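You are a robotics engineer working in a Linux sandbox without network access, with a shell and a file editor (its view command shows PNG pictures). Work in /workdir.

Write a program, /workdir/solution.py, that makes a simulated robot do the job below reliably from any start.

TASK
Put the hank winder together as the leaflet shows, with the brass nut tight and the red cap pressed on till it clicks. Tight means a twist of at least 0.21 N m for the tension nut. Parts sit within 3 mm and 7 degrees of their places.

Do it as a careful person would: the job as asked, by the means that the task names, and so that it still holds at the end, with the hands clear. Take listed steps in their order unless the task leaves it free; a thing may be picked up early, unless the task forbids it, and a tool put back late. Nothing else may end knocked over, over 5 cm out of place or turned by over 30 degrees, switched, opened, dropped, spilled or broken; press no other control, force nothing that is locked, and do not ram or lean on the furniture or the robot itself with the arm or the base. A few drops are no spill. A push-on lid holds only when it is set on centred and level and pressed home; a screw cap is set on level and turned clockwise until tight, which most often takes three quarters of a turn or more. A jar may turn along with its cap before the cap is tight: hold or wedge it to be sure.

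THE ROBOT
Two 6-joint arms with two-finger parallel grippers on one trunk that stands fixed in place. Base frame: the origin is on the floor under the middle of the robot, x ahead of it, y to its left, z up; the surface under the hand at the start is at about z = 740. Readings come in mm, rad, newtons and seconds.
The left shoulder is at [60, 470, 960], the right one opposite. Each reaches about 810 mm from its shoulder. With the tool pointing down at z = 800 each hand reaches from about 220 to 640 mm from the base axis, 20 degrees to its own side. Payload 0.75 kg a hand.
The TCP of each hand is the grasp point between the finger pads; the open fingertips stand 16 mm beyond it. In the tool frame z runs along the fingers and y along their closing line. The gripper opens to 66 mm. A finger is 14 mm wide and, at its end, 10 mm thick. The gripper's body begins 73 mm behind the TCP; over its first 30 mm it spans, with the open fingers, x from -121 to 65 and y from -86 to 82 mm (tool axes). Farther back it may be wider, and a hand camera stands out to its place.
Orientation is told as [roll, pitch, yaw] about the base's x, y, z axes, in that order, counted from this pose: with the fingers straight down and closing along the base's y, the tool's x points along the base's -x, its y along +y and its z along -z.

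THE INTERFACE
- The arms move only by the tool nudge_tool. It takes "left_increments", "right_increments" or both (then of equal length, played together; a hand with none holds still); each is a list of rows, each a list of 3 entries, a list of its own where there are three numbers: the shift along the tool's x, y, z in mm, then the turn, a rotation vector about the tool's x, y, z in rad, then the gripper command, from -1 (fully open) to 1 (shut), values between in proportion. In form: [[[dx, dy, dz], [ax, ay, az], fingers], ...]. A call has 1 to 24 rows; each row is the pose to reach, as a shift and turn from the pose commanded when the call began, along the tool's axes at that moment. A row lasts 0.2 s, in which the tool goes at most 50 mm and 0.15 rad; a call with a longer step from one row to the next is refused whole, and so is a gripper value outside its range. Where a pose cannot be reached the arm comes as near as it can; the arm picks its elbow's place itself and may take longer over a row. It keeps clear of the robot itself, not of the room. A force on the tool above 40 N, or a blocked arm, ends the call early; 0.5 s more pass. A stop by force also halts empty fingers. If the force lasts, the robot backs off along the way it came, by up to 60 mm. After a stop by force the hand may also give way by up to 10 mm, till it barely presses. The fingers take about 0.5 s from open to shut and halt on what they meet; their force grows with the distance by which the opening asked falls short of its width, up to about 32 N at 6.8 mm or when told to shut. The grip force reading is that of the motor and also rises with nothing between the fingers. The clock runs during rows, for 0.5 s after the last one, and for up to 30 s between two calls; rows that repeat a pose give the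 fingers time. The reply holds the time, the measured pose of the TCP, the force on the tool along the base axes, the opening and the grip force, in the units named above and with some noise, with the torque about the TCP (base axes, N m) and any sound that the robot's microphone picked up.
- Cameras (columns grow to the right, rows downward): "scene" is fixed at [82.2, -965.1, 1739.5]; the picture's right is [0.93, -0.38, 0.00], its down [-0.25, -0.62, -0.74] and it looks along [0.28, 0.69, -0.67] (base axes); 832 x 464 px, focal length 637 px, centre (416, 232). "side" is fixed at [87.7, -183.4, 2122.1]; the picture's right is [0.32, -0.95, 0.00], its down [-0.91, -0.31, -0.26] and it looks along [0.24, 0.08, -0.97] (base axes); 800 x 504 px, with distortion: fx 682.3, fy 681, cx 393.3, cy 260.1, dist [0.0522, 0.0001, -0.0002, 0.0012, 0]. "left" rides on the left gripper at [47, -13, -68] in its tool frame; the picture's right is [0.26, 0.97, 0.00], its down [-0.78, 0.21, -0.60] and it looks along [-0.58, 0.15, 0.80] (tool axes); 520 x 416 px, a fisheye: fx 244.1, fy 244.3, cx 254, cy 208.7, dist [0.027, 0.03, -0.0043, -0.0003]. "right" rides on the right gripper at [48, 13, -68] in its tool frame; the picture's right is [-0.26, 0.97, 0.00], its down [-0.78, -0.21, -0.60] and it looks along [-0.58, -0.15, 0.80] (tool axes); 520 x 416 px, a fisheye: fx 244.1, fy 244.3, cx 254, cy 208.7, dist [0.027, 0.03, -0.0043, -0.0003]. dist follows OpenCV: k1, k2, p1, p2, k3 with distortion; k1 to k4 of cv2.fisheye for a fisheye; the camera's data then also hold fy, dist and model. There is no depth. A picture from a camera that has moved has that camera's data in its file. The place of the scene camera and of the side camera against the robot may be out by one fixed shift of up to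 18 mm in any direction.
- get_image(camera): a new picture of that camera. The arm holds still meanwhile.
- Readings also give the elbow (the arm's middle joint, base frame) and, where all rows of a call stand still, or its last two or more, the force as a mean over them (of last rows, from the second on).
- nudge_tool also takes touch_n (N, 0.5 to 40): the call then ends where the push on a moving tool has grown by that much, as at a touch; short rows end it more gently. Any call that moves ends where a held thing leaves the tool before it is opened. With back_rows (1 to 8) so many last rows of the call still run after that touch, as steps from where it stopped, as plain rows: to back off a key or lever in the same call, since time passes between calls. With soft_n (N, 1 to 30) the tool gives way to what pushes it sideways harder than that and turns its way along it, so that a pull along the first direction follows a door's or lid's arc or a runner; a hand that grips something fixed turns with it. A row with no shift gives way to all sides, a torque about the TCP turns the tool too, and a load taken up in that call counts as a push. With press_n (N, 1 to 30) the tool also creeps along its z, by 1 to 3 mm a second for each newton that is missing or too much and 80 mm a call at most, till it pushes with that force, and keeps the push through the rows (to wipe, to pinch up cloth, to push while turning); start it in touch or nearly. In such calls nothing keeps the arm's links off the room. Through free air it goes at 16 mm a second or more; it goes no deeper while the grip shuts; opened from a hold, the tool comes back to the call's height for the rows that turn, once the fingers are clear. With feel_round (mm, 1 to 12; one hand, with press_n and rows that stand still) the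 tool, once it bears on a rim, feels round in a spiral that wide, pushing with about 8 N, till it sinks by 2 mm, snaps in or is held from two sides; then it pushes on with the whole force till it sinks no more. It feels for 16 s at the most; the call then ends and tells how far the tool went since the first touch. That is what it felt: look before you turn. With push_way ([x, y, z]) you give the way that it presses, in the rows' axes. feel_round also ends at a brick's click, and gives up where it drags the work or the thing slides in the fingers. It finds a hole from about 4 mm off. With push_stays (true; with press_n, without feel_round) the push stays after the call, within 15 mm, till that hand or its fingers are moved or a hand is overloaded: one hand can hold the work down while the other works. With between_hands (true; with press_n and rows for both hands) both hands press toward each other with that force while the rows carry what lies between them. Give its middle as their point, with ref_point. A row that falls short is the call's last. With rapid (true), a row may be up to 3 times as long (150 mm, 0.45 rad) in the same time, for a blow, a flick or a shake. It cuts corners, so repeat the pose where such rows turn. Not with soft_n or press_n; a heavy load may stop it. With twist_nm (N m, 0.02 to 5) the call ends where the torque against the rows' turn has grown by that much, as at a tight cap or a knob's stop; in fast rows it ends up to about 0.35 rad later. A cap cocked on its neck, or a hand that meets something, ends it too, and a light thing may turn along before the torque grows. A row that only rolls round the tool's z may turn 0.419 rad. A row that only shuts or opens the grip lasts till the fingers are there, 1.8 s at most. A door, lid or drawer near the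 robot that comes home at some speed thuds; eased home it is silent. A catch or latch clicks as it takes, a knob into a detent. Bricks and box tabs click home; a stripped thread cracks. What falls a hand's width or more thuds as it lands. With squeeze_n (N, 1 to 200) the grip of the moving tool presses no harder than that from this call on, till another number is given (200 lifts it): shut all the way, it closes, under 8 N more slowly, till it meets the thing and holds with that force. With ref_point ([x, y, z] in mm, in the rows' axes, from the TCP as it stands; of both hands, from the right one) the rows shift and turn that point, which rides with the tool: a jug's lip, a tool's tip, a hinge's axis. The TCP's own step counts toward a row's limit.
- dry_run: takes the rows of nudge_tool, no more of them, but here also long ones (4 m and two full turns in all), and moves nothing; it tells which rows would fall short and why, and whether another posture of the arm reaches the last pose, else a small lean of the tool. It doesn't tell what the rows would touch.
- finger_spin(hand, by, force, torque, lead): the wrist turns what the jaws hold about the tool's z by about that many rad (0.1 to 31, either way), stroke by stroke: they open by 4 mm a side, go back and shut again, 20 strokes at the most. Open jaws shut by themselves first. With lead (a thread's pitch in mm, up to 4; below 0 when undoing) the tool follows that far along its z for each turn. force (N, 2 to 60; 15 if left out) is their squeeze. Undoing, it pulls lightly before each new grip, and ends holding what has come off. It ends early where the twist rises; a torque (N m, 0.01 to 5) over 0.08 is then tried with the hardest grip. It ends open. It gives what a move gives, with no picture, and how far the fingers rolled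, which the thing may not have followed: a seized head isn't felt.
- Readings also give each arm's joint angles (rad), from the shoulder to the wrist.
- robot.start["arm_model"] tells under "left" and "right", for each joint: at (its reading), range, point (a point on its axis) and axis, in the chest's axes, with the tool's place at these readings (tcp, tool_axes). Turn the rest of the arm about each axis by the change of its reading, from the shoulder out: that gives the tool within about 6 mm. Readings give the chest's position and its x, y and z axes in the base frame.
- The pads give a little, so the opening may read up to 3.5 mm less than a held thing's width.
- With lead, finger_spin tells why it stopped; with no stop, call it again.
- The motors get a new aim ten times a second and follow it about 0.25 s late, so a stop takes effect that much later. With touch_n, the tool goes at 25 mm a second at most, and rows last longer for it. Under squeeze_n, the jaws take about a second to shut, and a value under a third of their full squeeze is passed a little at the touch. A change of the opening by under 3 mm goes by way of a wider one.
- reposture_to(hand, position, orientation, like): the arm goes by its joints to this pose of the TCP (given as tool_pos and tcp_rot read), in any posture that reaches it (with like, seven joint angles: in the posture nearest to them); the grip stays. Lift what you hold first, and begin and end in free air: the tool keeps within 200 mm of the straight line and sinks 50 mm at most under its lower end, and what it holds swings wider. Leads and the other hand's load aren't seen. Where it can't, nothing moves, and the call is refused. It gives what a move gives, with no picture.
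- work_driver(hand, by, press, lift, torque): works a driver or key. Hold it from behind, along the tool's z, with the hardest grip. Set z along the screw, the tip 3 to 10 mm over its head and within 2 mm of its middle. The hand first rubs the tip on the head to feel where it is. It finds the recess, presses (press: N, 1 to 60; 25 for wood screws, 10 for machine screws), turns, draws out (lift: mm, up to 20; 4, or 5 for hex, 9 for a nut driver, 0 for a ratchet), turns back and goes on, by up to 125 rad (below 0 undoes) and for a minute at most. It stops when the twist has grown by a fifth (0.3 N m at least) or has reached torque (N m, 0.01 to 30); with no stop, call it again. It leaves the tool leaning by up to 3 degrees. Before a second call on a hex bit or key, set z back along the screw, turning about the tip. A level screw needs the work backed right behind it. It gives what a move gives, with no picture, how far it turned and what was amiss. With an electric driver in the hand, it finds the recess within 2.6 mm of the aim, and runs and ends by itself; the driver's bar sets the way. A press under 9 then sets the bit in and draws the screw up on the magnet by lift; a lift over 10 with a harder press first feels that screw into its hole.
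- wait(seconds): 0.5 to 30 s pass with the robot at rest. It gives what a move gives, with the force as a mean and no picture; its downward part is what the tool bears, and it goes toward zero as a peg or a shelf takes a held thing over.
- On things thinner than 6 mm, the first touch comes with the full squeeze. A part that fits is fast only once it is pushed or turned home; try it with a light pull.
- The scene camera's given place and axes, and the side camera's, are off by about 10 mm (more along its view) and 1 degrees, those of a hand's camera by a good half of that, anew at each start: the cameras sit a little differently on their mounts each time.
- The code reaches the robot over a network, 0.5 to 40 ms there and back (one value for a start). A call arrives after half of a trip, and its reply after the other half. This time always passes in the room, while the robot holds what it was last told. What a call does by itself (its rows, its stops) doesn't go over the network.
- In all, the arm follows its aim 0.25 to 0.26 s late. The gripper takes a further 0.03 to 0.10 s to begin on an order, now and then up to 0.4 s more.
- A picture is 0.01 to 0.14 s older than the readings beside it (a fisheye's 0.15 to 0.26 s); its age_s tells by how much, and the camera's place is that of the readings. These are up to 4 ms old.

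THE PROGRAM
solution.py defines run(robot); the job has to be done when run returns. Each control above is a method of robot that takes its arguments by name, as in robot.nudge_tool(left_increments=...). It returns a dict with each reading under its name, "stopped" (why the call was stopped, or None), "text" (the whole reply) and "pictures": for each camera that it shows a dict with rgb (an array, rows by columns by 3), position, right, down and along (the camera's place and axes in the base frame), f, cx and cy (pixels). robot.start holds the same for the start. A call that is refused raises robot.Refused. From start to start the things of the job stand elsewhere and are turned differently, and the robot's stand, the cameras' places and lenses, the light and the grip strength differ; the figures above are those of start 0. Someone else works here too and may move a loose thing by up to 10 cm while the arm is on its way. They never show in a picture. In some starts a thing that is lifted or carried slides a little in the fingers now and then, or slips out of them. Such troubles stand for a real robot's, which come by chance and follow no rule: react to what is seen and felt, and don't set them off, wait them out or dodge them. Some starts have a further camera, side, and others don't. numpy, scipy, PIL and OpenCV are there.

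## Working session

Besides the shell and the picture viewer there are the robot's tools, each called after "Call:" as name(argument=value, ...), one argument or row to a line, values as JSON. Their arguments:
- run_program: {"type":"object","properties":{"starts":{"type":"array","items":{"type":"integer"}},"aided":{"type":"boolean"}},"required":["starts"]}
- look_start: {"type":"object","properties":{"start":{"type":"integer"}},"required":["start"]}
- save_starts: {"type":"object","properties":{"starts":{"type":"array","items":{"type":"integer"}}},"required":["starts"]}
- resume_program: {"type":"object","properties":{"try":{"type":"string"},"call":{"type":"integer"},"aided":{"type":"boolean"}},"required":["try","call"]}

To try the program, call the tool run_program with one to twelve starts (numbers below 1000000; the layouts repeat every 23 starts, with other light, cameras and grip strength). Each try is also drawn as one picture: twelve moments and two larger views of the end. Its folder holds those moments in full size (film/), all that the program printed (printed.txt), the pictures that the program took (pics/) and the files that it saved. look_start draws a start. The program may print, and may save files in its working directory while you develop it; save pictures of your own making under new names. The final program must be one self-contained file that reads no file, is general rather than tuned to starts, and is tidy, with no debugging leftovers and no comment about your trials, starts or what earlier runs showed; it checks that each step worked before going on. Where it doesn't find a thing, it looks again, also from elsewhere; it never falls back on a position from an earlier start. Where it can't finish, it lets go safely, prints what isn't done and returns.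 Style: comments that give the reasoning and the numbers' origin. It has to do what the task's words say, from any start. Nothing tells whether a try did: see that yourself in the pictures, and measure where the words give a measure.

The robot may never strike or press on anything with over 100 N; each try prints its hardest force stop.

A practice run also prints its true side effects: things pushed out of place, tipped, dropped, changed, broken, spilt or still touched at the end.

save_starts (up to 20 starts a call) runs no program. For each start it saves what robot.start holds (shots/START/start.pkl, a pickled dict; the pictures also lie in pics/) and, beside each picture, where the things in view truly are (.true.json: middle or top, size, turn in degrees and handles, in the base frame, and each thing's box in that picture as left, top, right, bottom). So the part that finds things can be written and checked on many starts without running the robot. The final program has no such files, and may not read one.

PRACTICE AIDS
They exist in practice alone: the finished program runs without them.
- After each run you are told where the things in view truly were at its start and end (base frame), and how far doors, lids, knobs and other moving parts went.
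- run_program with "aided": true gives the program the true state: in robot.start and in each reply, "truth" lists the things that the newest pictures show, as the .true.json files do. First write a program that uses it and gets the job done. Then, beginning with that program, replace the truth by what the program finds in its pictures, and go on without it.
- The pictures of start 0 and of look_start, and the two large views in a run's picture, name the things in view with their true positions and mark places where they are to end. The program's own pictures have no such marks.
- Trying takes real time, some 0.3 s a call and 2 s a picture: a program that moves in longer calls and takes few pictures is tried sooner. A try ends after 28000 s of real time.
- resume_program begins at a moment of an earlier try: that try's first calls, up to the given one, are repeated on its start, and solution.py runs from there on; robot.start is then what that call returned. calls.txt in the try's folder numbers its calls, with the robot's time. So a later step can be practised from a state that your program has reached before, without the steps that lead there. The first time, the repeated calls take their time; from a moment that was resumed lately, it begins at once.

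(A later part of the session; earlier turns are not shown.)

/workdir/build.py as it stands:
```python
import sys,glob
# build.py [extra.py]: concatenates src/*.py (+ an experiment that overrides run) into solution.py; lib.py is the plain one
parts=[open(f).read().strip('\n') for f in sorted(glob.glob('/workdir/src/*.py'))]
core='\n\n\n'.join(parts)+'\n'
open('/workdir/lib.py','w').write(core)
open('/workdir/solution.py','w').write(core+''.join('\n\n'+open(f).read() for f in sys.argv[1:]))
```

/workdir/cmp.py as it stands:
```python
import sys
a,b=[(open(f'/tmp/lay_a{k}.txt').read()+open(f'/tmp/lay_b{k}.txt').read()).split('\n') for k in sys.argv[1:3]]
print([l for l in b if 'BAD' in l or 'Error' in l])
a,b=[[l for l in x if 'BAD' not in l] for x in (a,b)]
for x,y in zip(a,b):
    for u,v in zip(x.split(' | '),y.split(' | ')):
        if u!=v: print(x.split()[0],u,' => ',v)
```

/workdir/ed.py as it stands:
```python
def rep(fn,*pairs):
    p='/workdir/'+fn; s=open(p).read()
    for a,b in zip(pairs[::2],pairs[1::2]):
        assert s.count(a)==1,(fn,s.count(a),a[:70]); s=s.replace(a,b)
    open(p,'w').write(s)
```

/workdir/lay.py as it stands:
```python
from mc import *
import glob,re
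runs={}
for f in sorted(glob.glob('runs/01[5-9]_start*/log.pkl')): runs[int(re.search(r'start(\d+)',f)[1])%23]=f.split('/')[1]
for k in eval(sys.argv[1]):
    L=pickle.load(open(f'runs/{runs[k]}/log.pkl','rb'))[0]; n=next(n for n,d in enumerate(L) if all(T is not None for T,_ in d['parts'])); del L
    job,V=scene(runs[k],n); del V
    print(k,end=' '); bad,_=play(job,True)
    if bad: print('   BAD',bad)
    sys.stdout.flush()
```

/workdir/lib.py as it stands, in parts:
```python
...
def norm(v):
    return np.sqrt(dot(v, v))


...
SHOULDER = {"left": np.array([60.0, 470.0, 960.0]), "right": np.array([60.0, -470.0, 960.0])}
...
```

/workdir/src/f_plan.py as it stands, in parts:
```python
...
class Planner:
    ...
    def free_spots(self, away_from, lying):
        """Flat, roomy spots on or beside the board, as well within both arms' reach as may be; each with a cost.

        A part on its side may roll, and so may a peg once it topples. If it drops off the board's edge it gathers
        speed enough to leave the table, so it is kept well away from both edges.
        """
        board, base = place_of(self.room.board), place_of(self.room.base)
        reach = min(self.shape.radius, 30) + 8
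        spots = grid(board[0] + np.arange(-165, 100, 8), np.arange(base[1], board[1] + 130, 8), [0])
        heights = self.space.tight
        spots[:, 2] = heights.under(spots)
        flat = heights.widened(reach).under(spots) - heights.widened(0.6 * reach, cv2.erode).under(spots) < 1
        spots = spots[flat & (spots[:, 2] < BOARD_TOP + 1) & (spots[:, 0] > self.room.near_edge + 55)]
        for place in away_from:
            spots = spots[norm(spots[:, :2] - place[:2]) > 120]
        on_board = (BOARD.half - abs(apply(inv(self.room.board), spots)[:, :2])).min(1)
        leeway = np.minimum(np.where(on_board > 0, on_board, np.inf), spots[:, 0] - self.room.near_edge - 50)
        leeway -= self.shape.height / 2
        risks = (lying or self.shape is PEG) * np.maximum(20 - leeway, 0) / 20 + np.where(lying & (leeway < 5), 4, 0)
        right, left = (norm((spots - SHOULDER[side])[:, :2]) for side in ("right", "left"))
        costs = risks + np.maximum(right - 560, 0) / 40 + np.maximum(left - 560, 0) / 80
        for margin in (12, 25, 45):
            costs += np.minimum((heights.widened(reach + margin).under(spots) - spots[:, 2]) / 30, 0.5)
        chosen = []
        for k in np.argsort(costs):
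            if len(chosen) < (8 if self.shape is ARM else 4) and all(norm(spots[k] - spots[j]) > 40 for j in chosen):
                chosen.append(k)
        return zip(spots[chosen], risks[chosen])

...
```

```bash
cd /workdir && cat src/g_worker.py; cat /tmp/lay_a3.txt /tmp/lay_b3.txt | grep -i -E 'arm|^[0-9]+ ?$|layout' | head -70
```

```text
# ------------------------------------------------------------------------------------------------ moving and looking

class Worker:
    """Moves the hands about the room without touching anything, and looks at things."""

    def __init__(self, robot):
        self.calibration, self.sounds = Calibration(), []
        self.hands = [Hand(robot, side, self.calibration, self.sounds) for side in ("right", "left")]
        self.right, self.left = self.hands
        self.room = Room(self.calibration)
        self.swept = []  # the pictures of the last sweep

    def rest_pose(self, hand):
        """Above the arm's own foot, clear of the table and of the other arm."""
        return at(SHOULDER[hand.side] + (220, 0, 70)) @ POINTING_DOWN

    def rest(self, hand):
        if norm(place_of(hand.tool) - place_of(self.rest_pose(hand))) > 60:
            self.cross(hand, self.rest_pose(hand))

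    def travel(self, hand, goal):
        self.rest(self.left if hand is self.right else self.right)
        self.cross(hand, goal)

    def cross(self, hand, goal):
        """Go up as far as needed, across and down to goal."""
        heights = self.room.heights().widened(10)
        points = np.vstack([BODY, gripper_fingers(round(max(hand.opening, hand.width)))])
        if hand.load:
            points = np.vstack([points, apply(hand.load.pose, hand.load.part.shape.solid[::9])])
        pace = 22 if hand.load else 26
        for _ in range(3):
            # Rising at the rim of its reach, the arm draws in rather than stretch any more.
            start, elbow = hand.tool, min(STRETCHED, hand.q[2], hand.joints_for(goal)[2])
            if norm(place_of(goal - start)[:2]) > 80:  # a tall part may have been moved into the way
                heights = Heights(np.maximum(heights.z, TALLEST))
            for rise, drop in sorted(grid(*[(0, 15, 30, 50, 75, 100, 140, 200)] * 2), key=sum):
                over, above = at(rise * Z) @ start, at(drop * Z) @ goal
                if heights.gap(np.array([over, above]), points).min() > 10:
                    path = hand.line(above, pace, over, elbow)
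                    if heights.gap(hand.tool_at(path), points).min() > 10:
                        break
            else:
                raise Trouble("no free way")
            path = [*(hand.line(over, pace, None, elbow) if rise else []), *path,
                    *(hand.line(goal, pace, above, elbow) if drop else [])]
            if hand.play(path + path[-1:]):
                return
            hand.go(at(25 * Z) @ hand.tool, 10)
            pace = 14
        raise Trouble("the way is blocked")

    def look(self, hand, calibrating=False):
        view = hand.look()
        self.calibration.add(view, 45 if calibrating else 16)
        if calibrating:
            self.calibration.refine(view)
        return view

    def find_plates(self):
        """Find the base and the board from high up: once they are known, first near where they were."""
        calibration, known = self.calibration, bool(self.calibration.views)
        for attempt, (x, y) in enumerate(((400, -120), (400, -250), (340, -30), (480, -200), (420, -400), (400, -120))):
            self.travel(self.right, at((x, y, 1050)) @ POINTING_DOWN)
            view, before = self.right.look(), (calibration.state.copy(), calibration.information)
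            if known and attempt < 2:
                calibration.loosen(BASE, 15)
                calibration.loosen(BOARD, 3)
            else:
                calibration.find_plates(view)
            calibration.add(view, 45)
            if view.fixes(BASE) and (known or view.fixes(BOARD)):
                self.room.map_fixtures()
                return view
            calibration.state, calibration.information = before
        raise Trouble("the base and the parts board are not to be seen")

    def look_at_base(self, hand, slid):
        """A picture from just over the base, which may have slid by about so much since the last one."""
        self.calibration.loosen(BASE, slid)
        view = self.look(hand)
        if BASE not in view.edges:
            self.calibration.loosen(BASE, 8)
            self.calibration.add(view, 45)
        self.room.map_fixtures()
        return view

    def check_base(self, hand):
        """A picture after the hand has worked on the base. If that leaves the base's place open, it is found anew."""
        view = self.look_at_base(hand, 2.5)
        if not view.fixes(BASE):
            self.find_plates()
            view.locate()
        return view

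    def look_at(self, spot, distance, earlier=(), hands=None, varied=False):
        """Take a picture of spot with the tool distance from it, from another direction than the earlier ones.

        varied: from wrist angles unlike those of the pictures so far, which is what calibration needs.
        """
        azimuth, lean, roll = grid(np.arange(0, 360, 30), (0, 15, 30, 45), np.arange(0, 360, 30)).T * DEG
        heights = self.room.heights().widened(14)
        for back in (distance, distance + 50, distance + 100):
            poses = at(spot) @ about(Z, azimuth) @ about(Y, -lean) @ about(Z, roll) @ POINTING_DOWN @ at(-back * Z)
            options = []
            for hand in hands or self.hands:
                q = hand.joints_for(poses)
                eyes = apply(poses, np.array([[48.0, 0, -68]]))[:, 0]
                cost = (0.2 * norm(q - hand.q) + 0.5 * lean + 0.5 * np.maximum(abs(q[:, 3]) - 0.9, 0)
                        + 7 * np.maximum(STRETCHED - q[:, 2], 0))
                for view in earlier:
                    cost += 4 * np.maximum(35 * DEG - angle(eyes - spot, view.eye - spot), 0)
                if varied:
                    used = [view.q for view in self.calibration.views if view.hand is hand] + [hand.q]
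                    cost -= np.min([norm((q - other) * (1, 1, 1, 1.5, 1.5, 0.6)) for other in used], 0)
                # Until an arm is calibrated, and the parts are found, the hand keeps well above the tallest part.
                usable = (room_to_limits(q) > 0.05) & (place_of(poses)[:, 2] > (870 if varied else 0))
                options += [(cost[k], hand, poses[k]) for k in np.nonzero(usable)[0]]
            for _, hand, goal in sorted(options, key=lambda option: option[0]):
                if heights.gap(goal[None], np.vstack([BODY, gripper_fingers(OPEN)]))[0] > 18:
                    if hand.opening < OPEN:
                        hand.grip(OPEN)
                    self.travel(hand, goal)
                    return self.look(hand, varied)
        return None

    def sweep(self, varied=False):
        """Pictures of the whole work area, each hand taking the spots on its side."""
        board, base = self.room.board, self.room.base
        plan = [(self.right, base, ((0, -80), (-60, 60), (70, 100))),
                (self.right, board, ((130, -160), (130, -60), (20, -90), (-130, -140), (-110, -30), (0, 0))),
                (self.left, board, ((-130, 150), (0, 160), (130, 160), (140, 50), (110, -60), (0, -40), (-90, -110),
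                                    (-120, 40)))]
        views = [self.look_at(apply(plate, np.array([x, y, BOARD_TOP])), 150, self.swept, [hand], varied)
                 for hand, plate, spots in plan for x, y in spots]
        self.swept = [view for view in views if view]
        return self.swept

    def survey(self):
        """Find the plates from high up, calibrate both arms on them, then find the leaflet and the parts."""
        view = self.find_plates()
        self.calibration.refine(view)
        self.travel(self.left, at((380, self.room.board[1, 3] + 80, 1040)) @ POINTING_DOWN)
        views = [view, self.look(self.left, True)] + self.sweep(True)
        for view in views:
            view.locate()
        self.room.leaflet = find_leaflet(views)
        self.room.near_edge, self.room.left_edge = find_table(views, place_of(self.room.board))
        self.room.map_fixtures()
        self.search(self.room.parts, None, views)

    def confirm(self, part, view):
        """Sharpen a part's pose with a new picture. False if that picture does not show it there."""
        shape = part.shape
        for old in part.views:
            old.locate()
        others = [old for old in part.views if angle(old.eye - part.middle, view.eye - part.middle) > 15 * DEG]
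        views = [view] + others[:3]
        spot = np.r_[part.middle[:2], apply(part.pose, shape.solid)[:, 2].min()]
        fit = self.room.fit(shape, views, np.concatenate([[part.pose], resting_poses(shape, spot)]))
        if not Fit(shape, [view], fit.pose[None], (1.5, 1.2), (0.3, 0.3, 0.3, 0.01, 0.01, 0.01)).good:
            return False
        part.pose, part.views = fit.pose, views
        return True

    def look_round(self, spot, distance, count=2, earlier=()):
        """Pictures of spot from several sides."""
        views = []
        for _ in range(count):
            views += filter(None, [self.look_at(spot, distance, [*earlier, *views])])
        return views

    def search(self, parts, spot, views=()):
        """Look for parts in the given pictures or round spot, then everywhere, then closely at whatever is like them.

        Gives all the pictures.
        """
        views, visited = list(views), []
        hints = self.room.find(parts, views) if views else []
        for stage in range(2 if spot is None else 0, 7):
            hints = [hint for hint in hints if all(norm(hint - other) > 40 for other in visited)]
            if all(part.pose is not None for part in parts) or stage > 2 and not hints:
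                break
            if stage < 2:
                views += self.look_round(spot, (130, 190)[stage], 2, views)
            elif stage == 2:
                views += self.sweep()
            else:
                visited.append(hints[0])
                views += self.look_round(hints[0], 110, 3)
            hints = self.room.find(parts, views)
        return views
0 asher:l0(2.5)>356,-5/0 r5(0.1) | spool:r-50(5.5)>420,-117/0 r0(0.0) | cone:r0(0.0) | nut:l-20(2.3)>348,-5/0 r0(0.0) | guide:r-15(0.9) | bush:l0(2.0)>348,-5/0 r0(0.0) | g arm:l-30(4.4)>420,-109/0 r0(0.1) | d cap:r-10(0.4) | peg:r0(0.0) | peg:l-5(2.0)>388,-13/0 r0(0.0)
1 asher:r5(0.3) | spool:l-45(3.9)>344,-145/0 r0(0.0) | cone:l-20(2.9)>416,-41/0 r0(0.0) | nut:l0(2.0)>344,6/0 r0(0.0) | guide:r40(3.4)>344,-49/0 r0(0.0) | bush:l50(5.0)>416,-41/8 r0(0.0) | g arm:l-5(2.6)>408,6/0 r-10(0.5) | d cap:l-25(2.8)>400,-25/0 r0(0.0) | peg:r-15(1.0) | peg:l-5(2.1)>384,-1/0 r0(0.0)
2 asher:r5(0.6) | spool:l-20(2.3)>431,-44/0 r0(0.0) | cone:r25(3.9)>359,-52/0 r0(0.0) | nut:r-20(1.5) | guide:r45(4.0)>359,-44/0 r0(0.0) | bush:l0(2.0)>359,3/0 r0(0.0) | g arm:l-20(3.2)>343,-140/0 r0(0.1) | d cap:r-15(1.2) | peg:l-20(2.6)>407,19/0 r-10(0.4) | peg:l0(2.4)>407,19/0 r-10(0.4)
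3 asher:r5(0.2) | spool:l-15(2.2)>355,-87/0 r0(0.0) | cone:l-40(5.8)>363,-119/0 r0(0.0) | nut:l0(2.0)>363,-7/0 r0(0.0) | guide:l-35(3.2)>363,-111/0 r0(0.0) | bush:l-70(16.0)>363,0/16 r0(0.0) | g arm:l-25(3.1)>363,-119/0 r0(0.1) | d cap:r-10(0.6) | peg:r-35(3.3)>395,-47/0 r0(0.0) | peg:r-20(1.5)
4 asher:r5(0.1) | spool:l-15(2.2)>418,-32/0 r0(0.0) | cone:l-10(2.5)>346,15/0 r0(0.0) | nut:l5(2.0)>346,7/0 r0(0.0) | guide:r40(3.5)>346,-48/0 r0(0.0) | bush:r50(4.9)>346,-48/8 r0(0.0) | g arm:PULLl[-19.   6.   0.](4.1,0s) r45(6.4)>410,7/0 r-10(0.5) | d cap:l-10(2.1)>346,-48/0 r0(0.0) | peg:r10(1.0) | peg:l-30(2.7)>386,0/0 r0(0.0)
5 asher:l0(2.5)>351,1/0 r5(0.1) | spool:r-25(2.5) | cone:l0(2.0)>351,-6/0 r0(0.0) | nut:r0(0.0) | guide:r-15(0.9) | bush:r50(5.1)>351,-38/8 r0(0.0) | g arm:r-15(2.4) | d cap:r-125(13.8)>439,-70/90 l45(4.9)>351,9/8 r0(0.0) | peg:l-35(2.9)>439,-70/0 r0(0.0) | peg:r0(0.0)
6 asher:r-15(2.2) | spool:l-50(5.2)>453,-54/0 r-5(0.1) | cone:l-5(2.2)>389,-14/0 r0(0.0) | nut:l-10(2.1)>389,-38/0 r0(0.0) | guide:r-50(5.0)>397,-38/0 r0(0.0) | bush:l-20(2.3)>397,-38/0 r0(0.0) | g arm:l-35(4.4)>397,-198/0 r0(0.1) | d cap:r45(4.4)>389,-46/8 r0(0.0) | peg:l-10(2.5)>429,1/0 r-10(0.4) | peg:l-10(2.5)>429,1/0 r-10(0.4)
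7 asher:r5(0.3) | spool:l-15(2.2)>414,-36/0 r0(0.0) | cone:l-45(4.9)>414,-44/8 r0(0.0) | nut:l-10(2.1)>358,-52/0 r0(0.0) | guide:r40(3.4)>342,-28/0 r0(0.0) | bush:r-5(0.2) | g arm:l-25(4.3)>414,-4/0 r-5(0.1) | d cap:r-5(0.3) | peg:r0(0.0) | peg:l0(2.1)>382,3/0 r-5(0.1)
8 asher:r45(6.6)>346,-154/8 r5(0.1) | spool:l-35(3.1)>418,-50/0 r0(0.0) | cone:r0(0.0) | nut:r5(2.1) | guide:r-10(0.5) | bush:r0(0.0) | g arm:r-20(3.2) | d cap:r55(5.1)>338,-82/16 r0(0.0) | peg:r-10(0.4) | peg:l-5(2.0)>378,-10/0 r0(0.0)
9 asher:r-15(2.4) | spool:l-5(2.4)>343,-32/0 r-5(0.1) | cone:l-25(4.3)>343,39/0 r-5(0.1) | nut:l50(5.4)>343,39/16 r-5(0.1) | guide:l-30(2.8)>351,-72/0 r0(0.0) | bush:l-5(2.0)>343,-32/0 r0(0.0) | g arm:l-20(4.1)>343,-112/0 r0(0.1) | d cap:l40(4.4)>343,-32/8 r0(0.0) | peg:l-5(2.1)>383,-8/0 r0(0.0) | peg:l-20(2.3)>383,-56/0 r0(0.0)
10 asher:l0(2.6)>303,31/0 r5(0.1) | spool:l-25(2.5)>415,-32/0 r0(0.0) | cone:[peg]l-5(2.8)>327,47/0 l-20(2.9)>423,-32/0 r0(0.0) | nut:r-5(0.3) | guide:r-5(0.1) | bush:r-20(1.8) | g arm:r-10(2.4) | d cap:l-10(2.1)>383,-24/0 r0(0.0) | peg:r-5(0.1) | peg:r0(0.0)
11 asher:r5(0.1) | spool:l-35(3.0)>467,-81/0 r0(0.0) | cone:r-15(2.0) | nut:r5(0.1) | guide:r-10(0.9) | bush:r15(2.3) | g arm:r-20(2.2) | d cap:r25(3.1) | peg:r0(0.0) | peg:l-20(2.3)>427,-57/0 r0(0.0)
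12 asher:r5(0.2) | spool:l-20(2.4)>440,-54/0 r0(0.0) | cone:r10(0.9) | nut:l0(2.0)>376,1/0 r0(0.0) | guide:r40(4.0)>376,-54/0 r0(0.0) | bush:l-25(2.6)>376,-38/0 r0(0.0) | g arm:r0(0.1) | d cap:l0(2.0)>368,1/0 r0(0.0) | peg:r-20(1.5) | peg:l-5(2.4)>416,9/0 r-10(0.4)
13 asher:l-5(2.9)>402,-4/0 r5(0.2) | spool:l-15(2.2)>418,-36/0 r0(0.0) | cone:r-15(2.0) | nut:r0(0.0) | guide:r35(3.2)>338,-148/0 r0(0.0) | bush:l50(5.0)>410,-52/8 r0(0.0) | g arm:l-25(4.8)>338,-148/0 r0(0.1) | d cap:r-5(0.1) | peg:l-30(3.8)>386,-4/0 r0(0.0) | peg:l-25(2.5)>386,-4/0 r0(0.0)
14 asher:l0(3.3)>351,42/0 r-5(0.6) | spool:l-5(2.5)>367,-29/0 r-5(0.2) | cone:l-20(3.2)>343,-69/0 r-5(0.1) | nut:r-5(0.1) | guide:l-25(2.5)>351,-69/0 r0(0.0) | bush:l0(2.0)>343,-29/0 r0(0.0) | g arm:l-10(2.3)>351,-69/0 r0(0.1) | d cap:l-150(12.9)>351,42/105 l-65(6.7)>351,-69/24 r0(0.0) | peg:l-15(2.6)>375,-61/0 r0(0.0) | peg:l-5(2.5)>375,-13/0 r0(0.0)
15 asher:r5(0.1) | spool:l-5(2.0)>341,3/0 r0(0.0) | cone:l0(2.0)>365,-4/0 r0(0.0) | nut:r-25(2.4) | guide:r-5(0.1) | bush:r0(0.0) | g arm:l-5(2.2)>349,-28/0 r0(0.1) | d cap:l-15(2.2)>349,-12/0 r0(0.0) | peg:r-20(1.6) | peg:r0(0.0)
16 asher:r5(0.3) | spool:l-25(2.8)>459,-48/0 r-5(0.1) | cone:l0(2.5)>403,15/0 r10(0.5) | nut:r-40(4.3)>411,-40/0 r0(0.0) | guide:r-35(3.2)>411,-40/0 r0(0.0) | bush:r20(1.7) | g arm:l-35(5.1)>363,-216/0 r0(0.1) | d cap:l-15(2.2)>411,-40/0 r0(0.0) | peg:l-10(2.7)>363,-48/0 r0(0.0) | peg:r-15(0.8)
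17 asher:r15(2.3) | spool:l0(2.1)>367,3/0 r0(0.0) | cone:l-5(2.0)>359,-4/0 r0(0.0) | nut:l0(2.0)>359,-4/0 r0(0.0) | guide:l-30(2.8)>295,-76/0 r0(0.0) | bush:l-15(2.2)>335,-12/0 r0(0.0) | g arm:l-20(3.0)>303,-116/0 r0(0.1) | d cap:r-15(0.9) | peg:l-5(2.1)>335,-44/0 r0(0.0) | peg:l-5(2.1)>335,-44/0 r0(0.0)
18 asher:r-15(2.1) | spool:l-5(2.8)>422,26/0 r-10(0.8) | cone:r0(0.0) | nut:l0(2.0)>342,10/0 r0(0.0) | guide:r40(3.3)>342,-61/0 r0(0.0) | bush:r-30(2.7)>414,-37/0 r0(0.0) | g arm:l5(3.8)>406,10/0 r-10(0.5) | d cap:l-15(2.2)>342,-61/0 r0(0.0) | peg:l-15(2.2)>382,2/0 r0(0.0) | peg:l-5(2.0)>382,2/0 r0(0.0)
19 asher:r-10(1.5) | spool:l-15(2.2)>360,7/0 r0(0.0) | cone:l0(2.0)>368,0/0 r0(0.0) | nut:l-30(2.8)>296,-120/0 r0(0.0) | guide:l-20(2.3)>360,0/0 r0(0.0) | bush:r0(0.0) | g arm:l0(2.5)>360,55/0 r-10(0.4) | d cap:r-10(0.4) | peg:l-10(2.3)>384,-40/0 r0(0.1) | peg:l-10(2.1)>384,-40/0 r0(0.1)
20 asher:l0(2.5)>356,4/0 r5(0.1) | spool:l-15(2.3)>420,-43/0 r0(0.0) | cone:r-35(6.5)>348,12/0 r0(0.0) | nut:l0(2.0)>348,4/0 r0(0.0) | guide:r-30(2.7)>348,4/0 r0(0.0) | bush:l0(2.0)>356,4/0 r0(0.0) | g arm:l-20(3.2)>412,4/0 r-10(0.5) | d cap:l-35(3.2)>412,-43/0 r0(0.0) | peg:l-20(2.4)>388,-3/0 r0(0.0) | peg:l-5(2.1)>388,-3/0 r0(0.0)
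21 asher:r5(0.7) | spool:l-10(2.6)>418,-16/0 r-5(0.1) | cone:l-5(2.2)>346,15/0 r0(0.0) | nut:l10(2.6)>346,7/0 r0(0.0) | guide:r-35(3.1)>346,0/0 r0(0.0) | bush:r-15(1.5) | g arm:PULLl[ -8. 160.   0.](2.8,2s) l-35(5.1)>410,7/0 r-10(0.5) | d cap:r0(0.0) | peg:r-10(0.4) | peg:r0(0.0)
22 asher:r5(0.2) | spool:l-30(2.8)>411,-103/0 r0(0.0) | cone:l0(2.0)>347,16/0 r0(0.0) | nut:r0(0.0) | guide:r20(2.0) | bush:l50(5.0)>387,-47/8 r0(0.0) | g arm:l-15(2.7)>419,-39/0 r0(0.1) | d cap:r-15(1.6) | peg:l-125(18.5)>411,-39/90 r-45(4.9)>411,-39/0 r0(0.0) | peg:r-45(4.9)>411,-39/0 r0(0.0)
```

```bash
cd /workdir && python - <<'E'
from ed import rep
rep('src/f_plan.py', '''        speed enough to leave the table, so it is kept well away from both edges.
''','''        speed enough to leave the table, so it is kept well away from both edges. Any part may bounce if it is dropped.
''',
'''        right, left = (norm((spots - SHOULDER[side])[:, :2]) for side in ("right", "left"))
''','''        risks += np.maximum(self.room.near_edge + 60 + self.shape.radius - spots[:, 0], 0) / 80
        right, left = (norm((spots - SHOULDER[side])[:, :2]) for side in ("right", "left"))
''')
E
python build.py dbg.py; awk 'length>120' src/*.py; grep -n "radius" src/c_parts.py | head; (python lay.py "range(0,12)" > /tmp/lay_a4.txt 2>&1 &) ; python lay.py "range(12,23)" > /tmp/lay_b4.txt 2>&1; sleep 45; python cmp.py 3 4
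```

```text
5:BORE = 4.3  # radius of the holes
47:        self.discs = []  # (z, radius) of cross sections that can hide the part's own edges
65:        """A solid of revolution, from (radius, z) corners that run from the bottom's middle to the top's.
70:        self.radius = self.profile[:, 0].max()
101:        self.radius = norm(self.half[:2])
114:    def ringed(self, z, radius):
115:        self.ring = spokes(12)[:, (0, 2, 1)] * radius + z * Z
116:        self.solid = np.vstack([self.solid, spokes(32)[:, (0, 2, 1)] * (radius + 1) + z * Z])
132:        for z, radius in self.discs:
134:            shown &= (share < 1e-3) | (norm((points + share[..., None] * sight)[..., :2]) > radius)
[]
0 0 asher:l0(2.5)>356,-5/0 r5(0.1)  =>  0 asher:l-5(2.5)>396,-13/0 r5(0.2)
0 nut:l-20(2.3)>348,-5/0 r0(0.0)  =>  nut:l-20(2.3)>388,-13/0 r0(0.0)
0 bush:l0(2.0)>348,-5/0 r0(0.0)  =>  bush:l0(2.0)>356,-13/0 r0(0.0)
0 g arm:l-30(4.4)>420,-109/0 r0(0.1)  =>  g arm:l-30(4.5)>420,-109/0 r0(0.1)
1 spool:l-45(3.9)>344,-145/0 r0(0.0)  =>  spool:l-45(3.9)>416,-41/0 r0(0.0)
1 nut:l0(2.0)>344,6/0 r0(0.0)  =>  nut:l0(2.2)>344,6/0 r0(0.0)
1 guide:r40(3.4)>344,-49/0 r0(0.0)  =>  guide:r40(3.4)>384,-65/0 r0(0.0)
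1 g arm:l-5(2.6)>408,6/0 r-10(0.5)  =>  g arm:l-5(2.8)>408,6/0 r-10(0.5)
2 cone:r25(3.9)>359,-52/0 r0(0.0)  =>  cone:r25(4.0)>359,-52/0 r0(0.0)
2 g arm:l-20(3.2)>343,-140/0 r0(0.1)  =>  g arm:l-5(3.2)>423,19/0 r-10(1.2)
3 spool:l-15(2.2)>355,-87/0 r0(0.0)  =>  spool:l-10(2.4)>427,0/0 r-10(0.4)
3 cone:l-40(5.8)>363,-119/0 r0(0.0)  =>  cone:l-40(5.9)>363,-79/0 r0(0.0)
3 nut:l0(2.0)>363,-7/0 r0(0.0)  =>  nut:l0(2.1)>363,-7/0 r0(0.0)
3 guide:l-35(3.2)>363,-111/0 r0(0.0)  =>  guide:l-35(3.2)>371,-111/0 r0(0.0)
3 g arm:l-25(3.1)>363,-119/0 r0(0.1)  =>  g arm:l-25(4.1)>355,-119/0 r0(0.1)
4 cone:l-10(2.5)>346,15/0 r0(0.0)  =>  cone:l-10(2.7)>346,15/0 r0(0.0)
4 nut:l5(2.0)>346,7/0 r0(0.0)  =>  nut:l5(2.2)>346,7/0 r0(0.0)
4 guide:r40(3.5)>346,-48/0 r0(0.0)  =>  guide:r-40(3.6)>354,7/0 r0(0.0)
4 bush:r50(4.9)>346,-48/8 r0(0.0)  =>  bush:r50(4.9)>418,-40/8 r0(0.0)
4 g arm:PULLl[-19.   6.   0.](4.1,0s) r45(6.4)>410,7/0 r-10(0.5)  =>  g arm:PULLl[-19.   6.   0.](4.1,0s) r45(6.6)>410,7/0 r-10(0.5)
4 d cap:l-10(2.1)>346,-48/0 r0(0.0)  =>  d cap:l-10(2.1)>354,7/0 r0(0.0)
5 5 asher:l0(2.5)>351,1/0 r5(0.1)  =>  5 asher:l-5(2.7)>391,-14/0 r5(0.3)
5 cone:l0(2.0)>351,-6/0 r0(0.0)  =>  cone:l0(2.1)>359,-6/0 r0(0.0)
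5 bush:r50(5.1)>351,-38/8 r0(0.0)  =>  bush:r50(5.2)>391,-14/8 r0(0.0)
5 d cap:r-125(13.8)>439,-70/90 l45(4.9)>351,9/8 r0(0.0)  =>  d cap:r-125(13.8)>439,-70/90 l45(5.0)>439,-70/8 r0(0.0)
6 cone:l-5(2.2)>389,-14/0 r0(0.0)  =>  cone:l-5(2.4)>389,-14/0 r0(0.0)
6 nut:l-10(2.1)>389,-38/0 r0(0.0)  =>  nut:l-10(2.2)>389,-38/0 r0(0.0)
6 g arm:l-35(4.4)>397,-198/0 r0(0.1)  =>  g arm:l-10(4.6)>461,-6/0 r-10(1.1)
6 d cap:r45(4.4)>389,-46/8 r0(0.0)  =>  d cap:r45(4.3)>397,-126/8 r0(0.0)
7 guide:r40(3.4)>342,-28/0 r0(0.0)  =>  guide:r40(3.4)>398,-20/0 r0(0.0)
7 g arm:l-25(4.3)>414,-4/0 r-5(0.1)  =>  g arm:l-25(4.4)>414,-4/0 r-5(0.1)
8 8 asher:r45(6.6)>346,-154/8 r5(0.1)  =>  8 asher:r45(6.7)>370,-82/8 r5(0.1)
8 d cap:r55(5.1)>338,-82/16 r0(0.0)  =>  d cap:r55(5.1)>346,-82/16 r0(0.0)
9 spool:l-5(2.4)>343,-32/0 r-5(0.1)  =>  spool:l-5(2.7)>343,-32/0 r-5(0.1)
9 cone:l-25(4.3)>343,39/0 r-5(0.1)  =>  cone:l-25(4.6)>351,-40/8 r-5(0.1)
9 nut:l50(5.4)>343,39/16 r-5(0.1)  =>  nut:l50(5.6)>343,39/16 r-5(0.1)
9 guide:l-30(2.8)>351,-72/0 r0(0.0)  =>  guide:l-30(2.8)>351,-32/0 r0(0.0)
9 bush:l-5(2.0)>343,-32/0 r0(0.0)  =>  bush:l-5(2.0)>351,-32/0 r0(0.0)
9 g arm:l-20(4.1)>343,-112/0 r0(0.1)  =>  g arm:l-10(4.5)>343,-72/0 r0(0.0)
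9 d cap:l40(4.4)>343,-32/8 r0(0.0)  =>  d cap:l40(4.4)>351,-32/8 r0(0.0)
10 10 asher:l0(2.6)>303,31/0 r5(0.1)  =>  10 asher:l0(2.7)>303,31/0 r5(0.1)
13 guide:r35(3.2)>338,-148/0 r0(0.0)  =>  guide:r-35(3.2)>410,-44/0 r0(0.0)
13 g arm:l-25(4.8)>338,-148/0 r0(0.1)  =>  g arm:l-25(5.3)>426,-4/0 r-5(0.2)
14 14 asher:l0(3.3)>351,42/0 r-5(0.6)  =>  14 asher:l0(3.4)>351,42/0 r-5(0.6)
14 cone:l-20(3.2)>343,-69/0 r-5(0.1)  =>  cone:l-20(3.3)>351,-69/0 r-5(0.1)
14 guide:l-25(2.5)>351,-69/0 r0(0.0)  =>  guide:l-25(2.5)>359,-69/0 r0(0.0)
14 bush:l0(2.0)>343,-29/0 r0(0.0)  =>  bush:l5(2.1)>351,-29/0 r0(0.0)
14 g arm:l-10(2.3)>351,-69/0 r0(0.1)  =>  g arm:l-10(3.1)>343,-69/0 r0(0.0)
14 d cap:l-150(12.9)>351,42/105 l-65(6.7)>351,-69/24 r0(0.0)  =>  d cap:l-150(12.9)>351,42/105 l-65(6.7)>359,-69/24 r0(0.0)
15 g arm:l-5(2.2)>349,-28/0 r0(0.1)  =>  g arm:l-5(2.2)>373,-20/0 r0(0.1)
16 g arm:l-35(5.1)>363,-216/0 r0(0.1)  =>  g arm:l-35(5.8)>363,-216/0 r0(0.1)
17 cone:l-5(2.0)>359,-4/0 r0(0.0)  =>  cone:l-5(2.0)>311,-4/0 r0(0.0)
17 guide:l-30(2.8)>295,-76/0 r0(0.0)  =>  guide:l-30(2.8)>303,-76/0 r0(0.0)
17 bush:l-15(2.2)>335,-12/0 r0(0.0)  =>  bush:l-15(2.2)>319,-12/0 r0(0.0)
17 g arm:l-20(3.0)>303,-116/0 r0(0.1)  =>  g arm:l-20(3.9)>295,-116/0 r0(0.0)
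18 nut:l0(2.0)>342,10/0 r0(0.0)  =>  nut:l0(2.2)>342,10/0 r0(0.0)
18 guide:r40(3.3)>342,-61/0 r0(0.0)  =>  guide:r40(3.4)>406,-37/0 r0(0.0)
18 g arm:l5(3.8)>406,10/0 r-10(0.5)  =>  g arm:l5(3.9)>414,2/0 r-5(0.3)
18 d cap:l-15(2.2)>342,-61/0 r0(0.0)  =>  d cap:l-15(2.2)>350,10/0 r0(0.0)
19 nut:l-30(2.8)>296,-120/0 r0(0.0)  =>  nut:l-30(2.8)>312,-128/0 r0(0.0)
19 g arm:l0(2.5)>360,55/0 r-10(0.4)  =>  g arm:l0(2.7)>360,55/0 r-10(0.4)
20 20 asher:l0(2.5)>356,4/0 r5(0.1)  =>  20 asher:l0(2.5)>364,4/0 r5(0.1)
20 cone:r-35(6.5)>348,12/0 r0(0.0)  =>  cone:r-35(6.5)>420,-43/0 r0(0.0)
20 nut:l0(2.0)>348,4/0 r0(0.0)  =>  nut:l0(2.2)>348,4/0 r0(0.0)
20 guide:r-30(2.7)>348,4/0 r0(0.0)  =>  guide:r-30(2.7)>356,4/0 r0(0.0)
20 g arm:l-20(3.2)>412,4/0 r-10(0.5)  =>  g arm:l-20(3.4)>412,4/0 r-10(0.5)
20 d cap:l-35(3.2)>412,-43/0 r0(0.0)  =>  d cap:l-35(3.2)>412,-35/0 r0(0.0)
21 cone:l-5(2.2)>346,15/0 r0(0.0)  =>  cone:l-5(2.3)>346,15/0 r0(0.0)
21 nut:l10(2.6)>346,7/0 r0(0.0)  =>  nut:l10(2.7)>346,7/0 r0(0.0)
21 guide:r-35(3.1)>346,0/0 r0(0.0)  =>  guide:r-35(3.2)>354,-40/0 r0(0.4)
21 g arm:PULLl[ -8. 160.   0.](2.8,2s) l-35(5.1)>410,7/0 r-10(0.5)  =>  g arm:PULLl[ -8. 160.   0.](2.8,2s) l-35(6.2)>426,15/0 r-10(1.4)
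22 cone:l0(2.0)>347,16/0 r0(0.0)  =>  cone:l0(2.2)>347,16/0 r0(0.0)
22 bush:l50(5.0)>387,-47/8 r0(0.0)  =>  bush:l50(5.0)>387,-39/8 r0(0.0)
22 g arm:l-15(2.7)>419,-39/0 r0(0.1)  =>  g arm:l-15(2.8)>419,-39/0 r0(0.1)
```

```bash
cd /workdir && cp bak/src_027/f_plan.py src/f_plan.py && diff -r src bak/src_027 && echo same; python build.py && wc -l solution.py && python -c "import solution" && grep -n -i -E "truth|open\(|pickle|debug|trial|start [0-9]" solution.py; df -h . | tail -1; du -sh runs
```

```text
same
2347 solution.py
/dev/vda        252G  6.0G   76G   8% /
4.3G	runs
```

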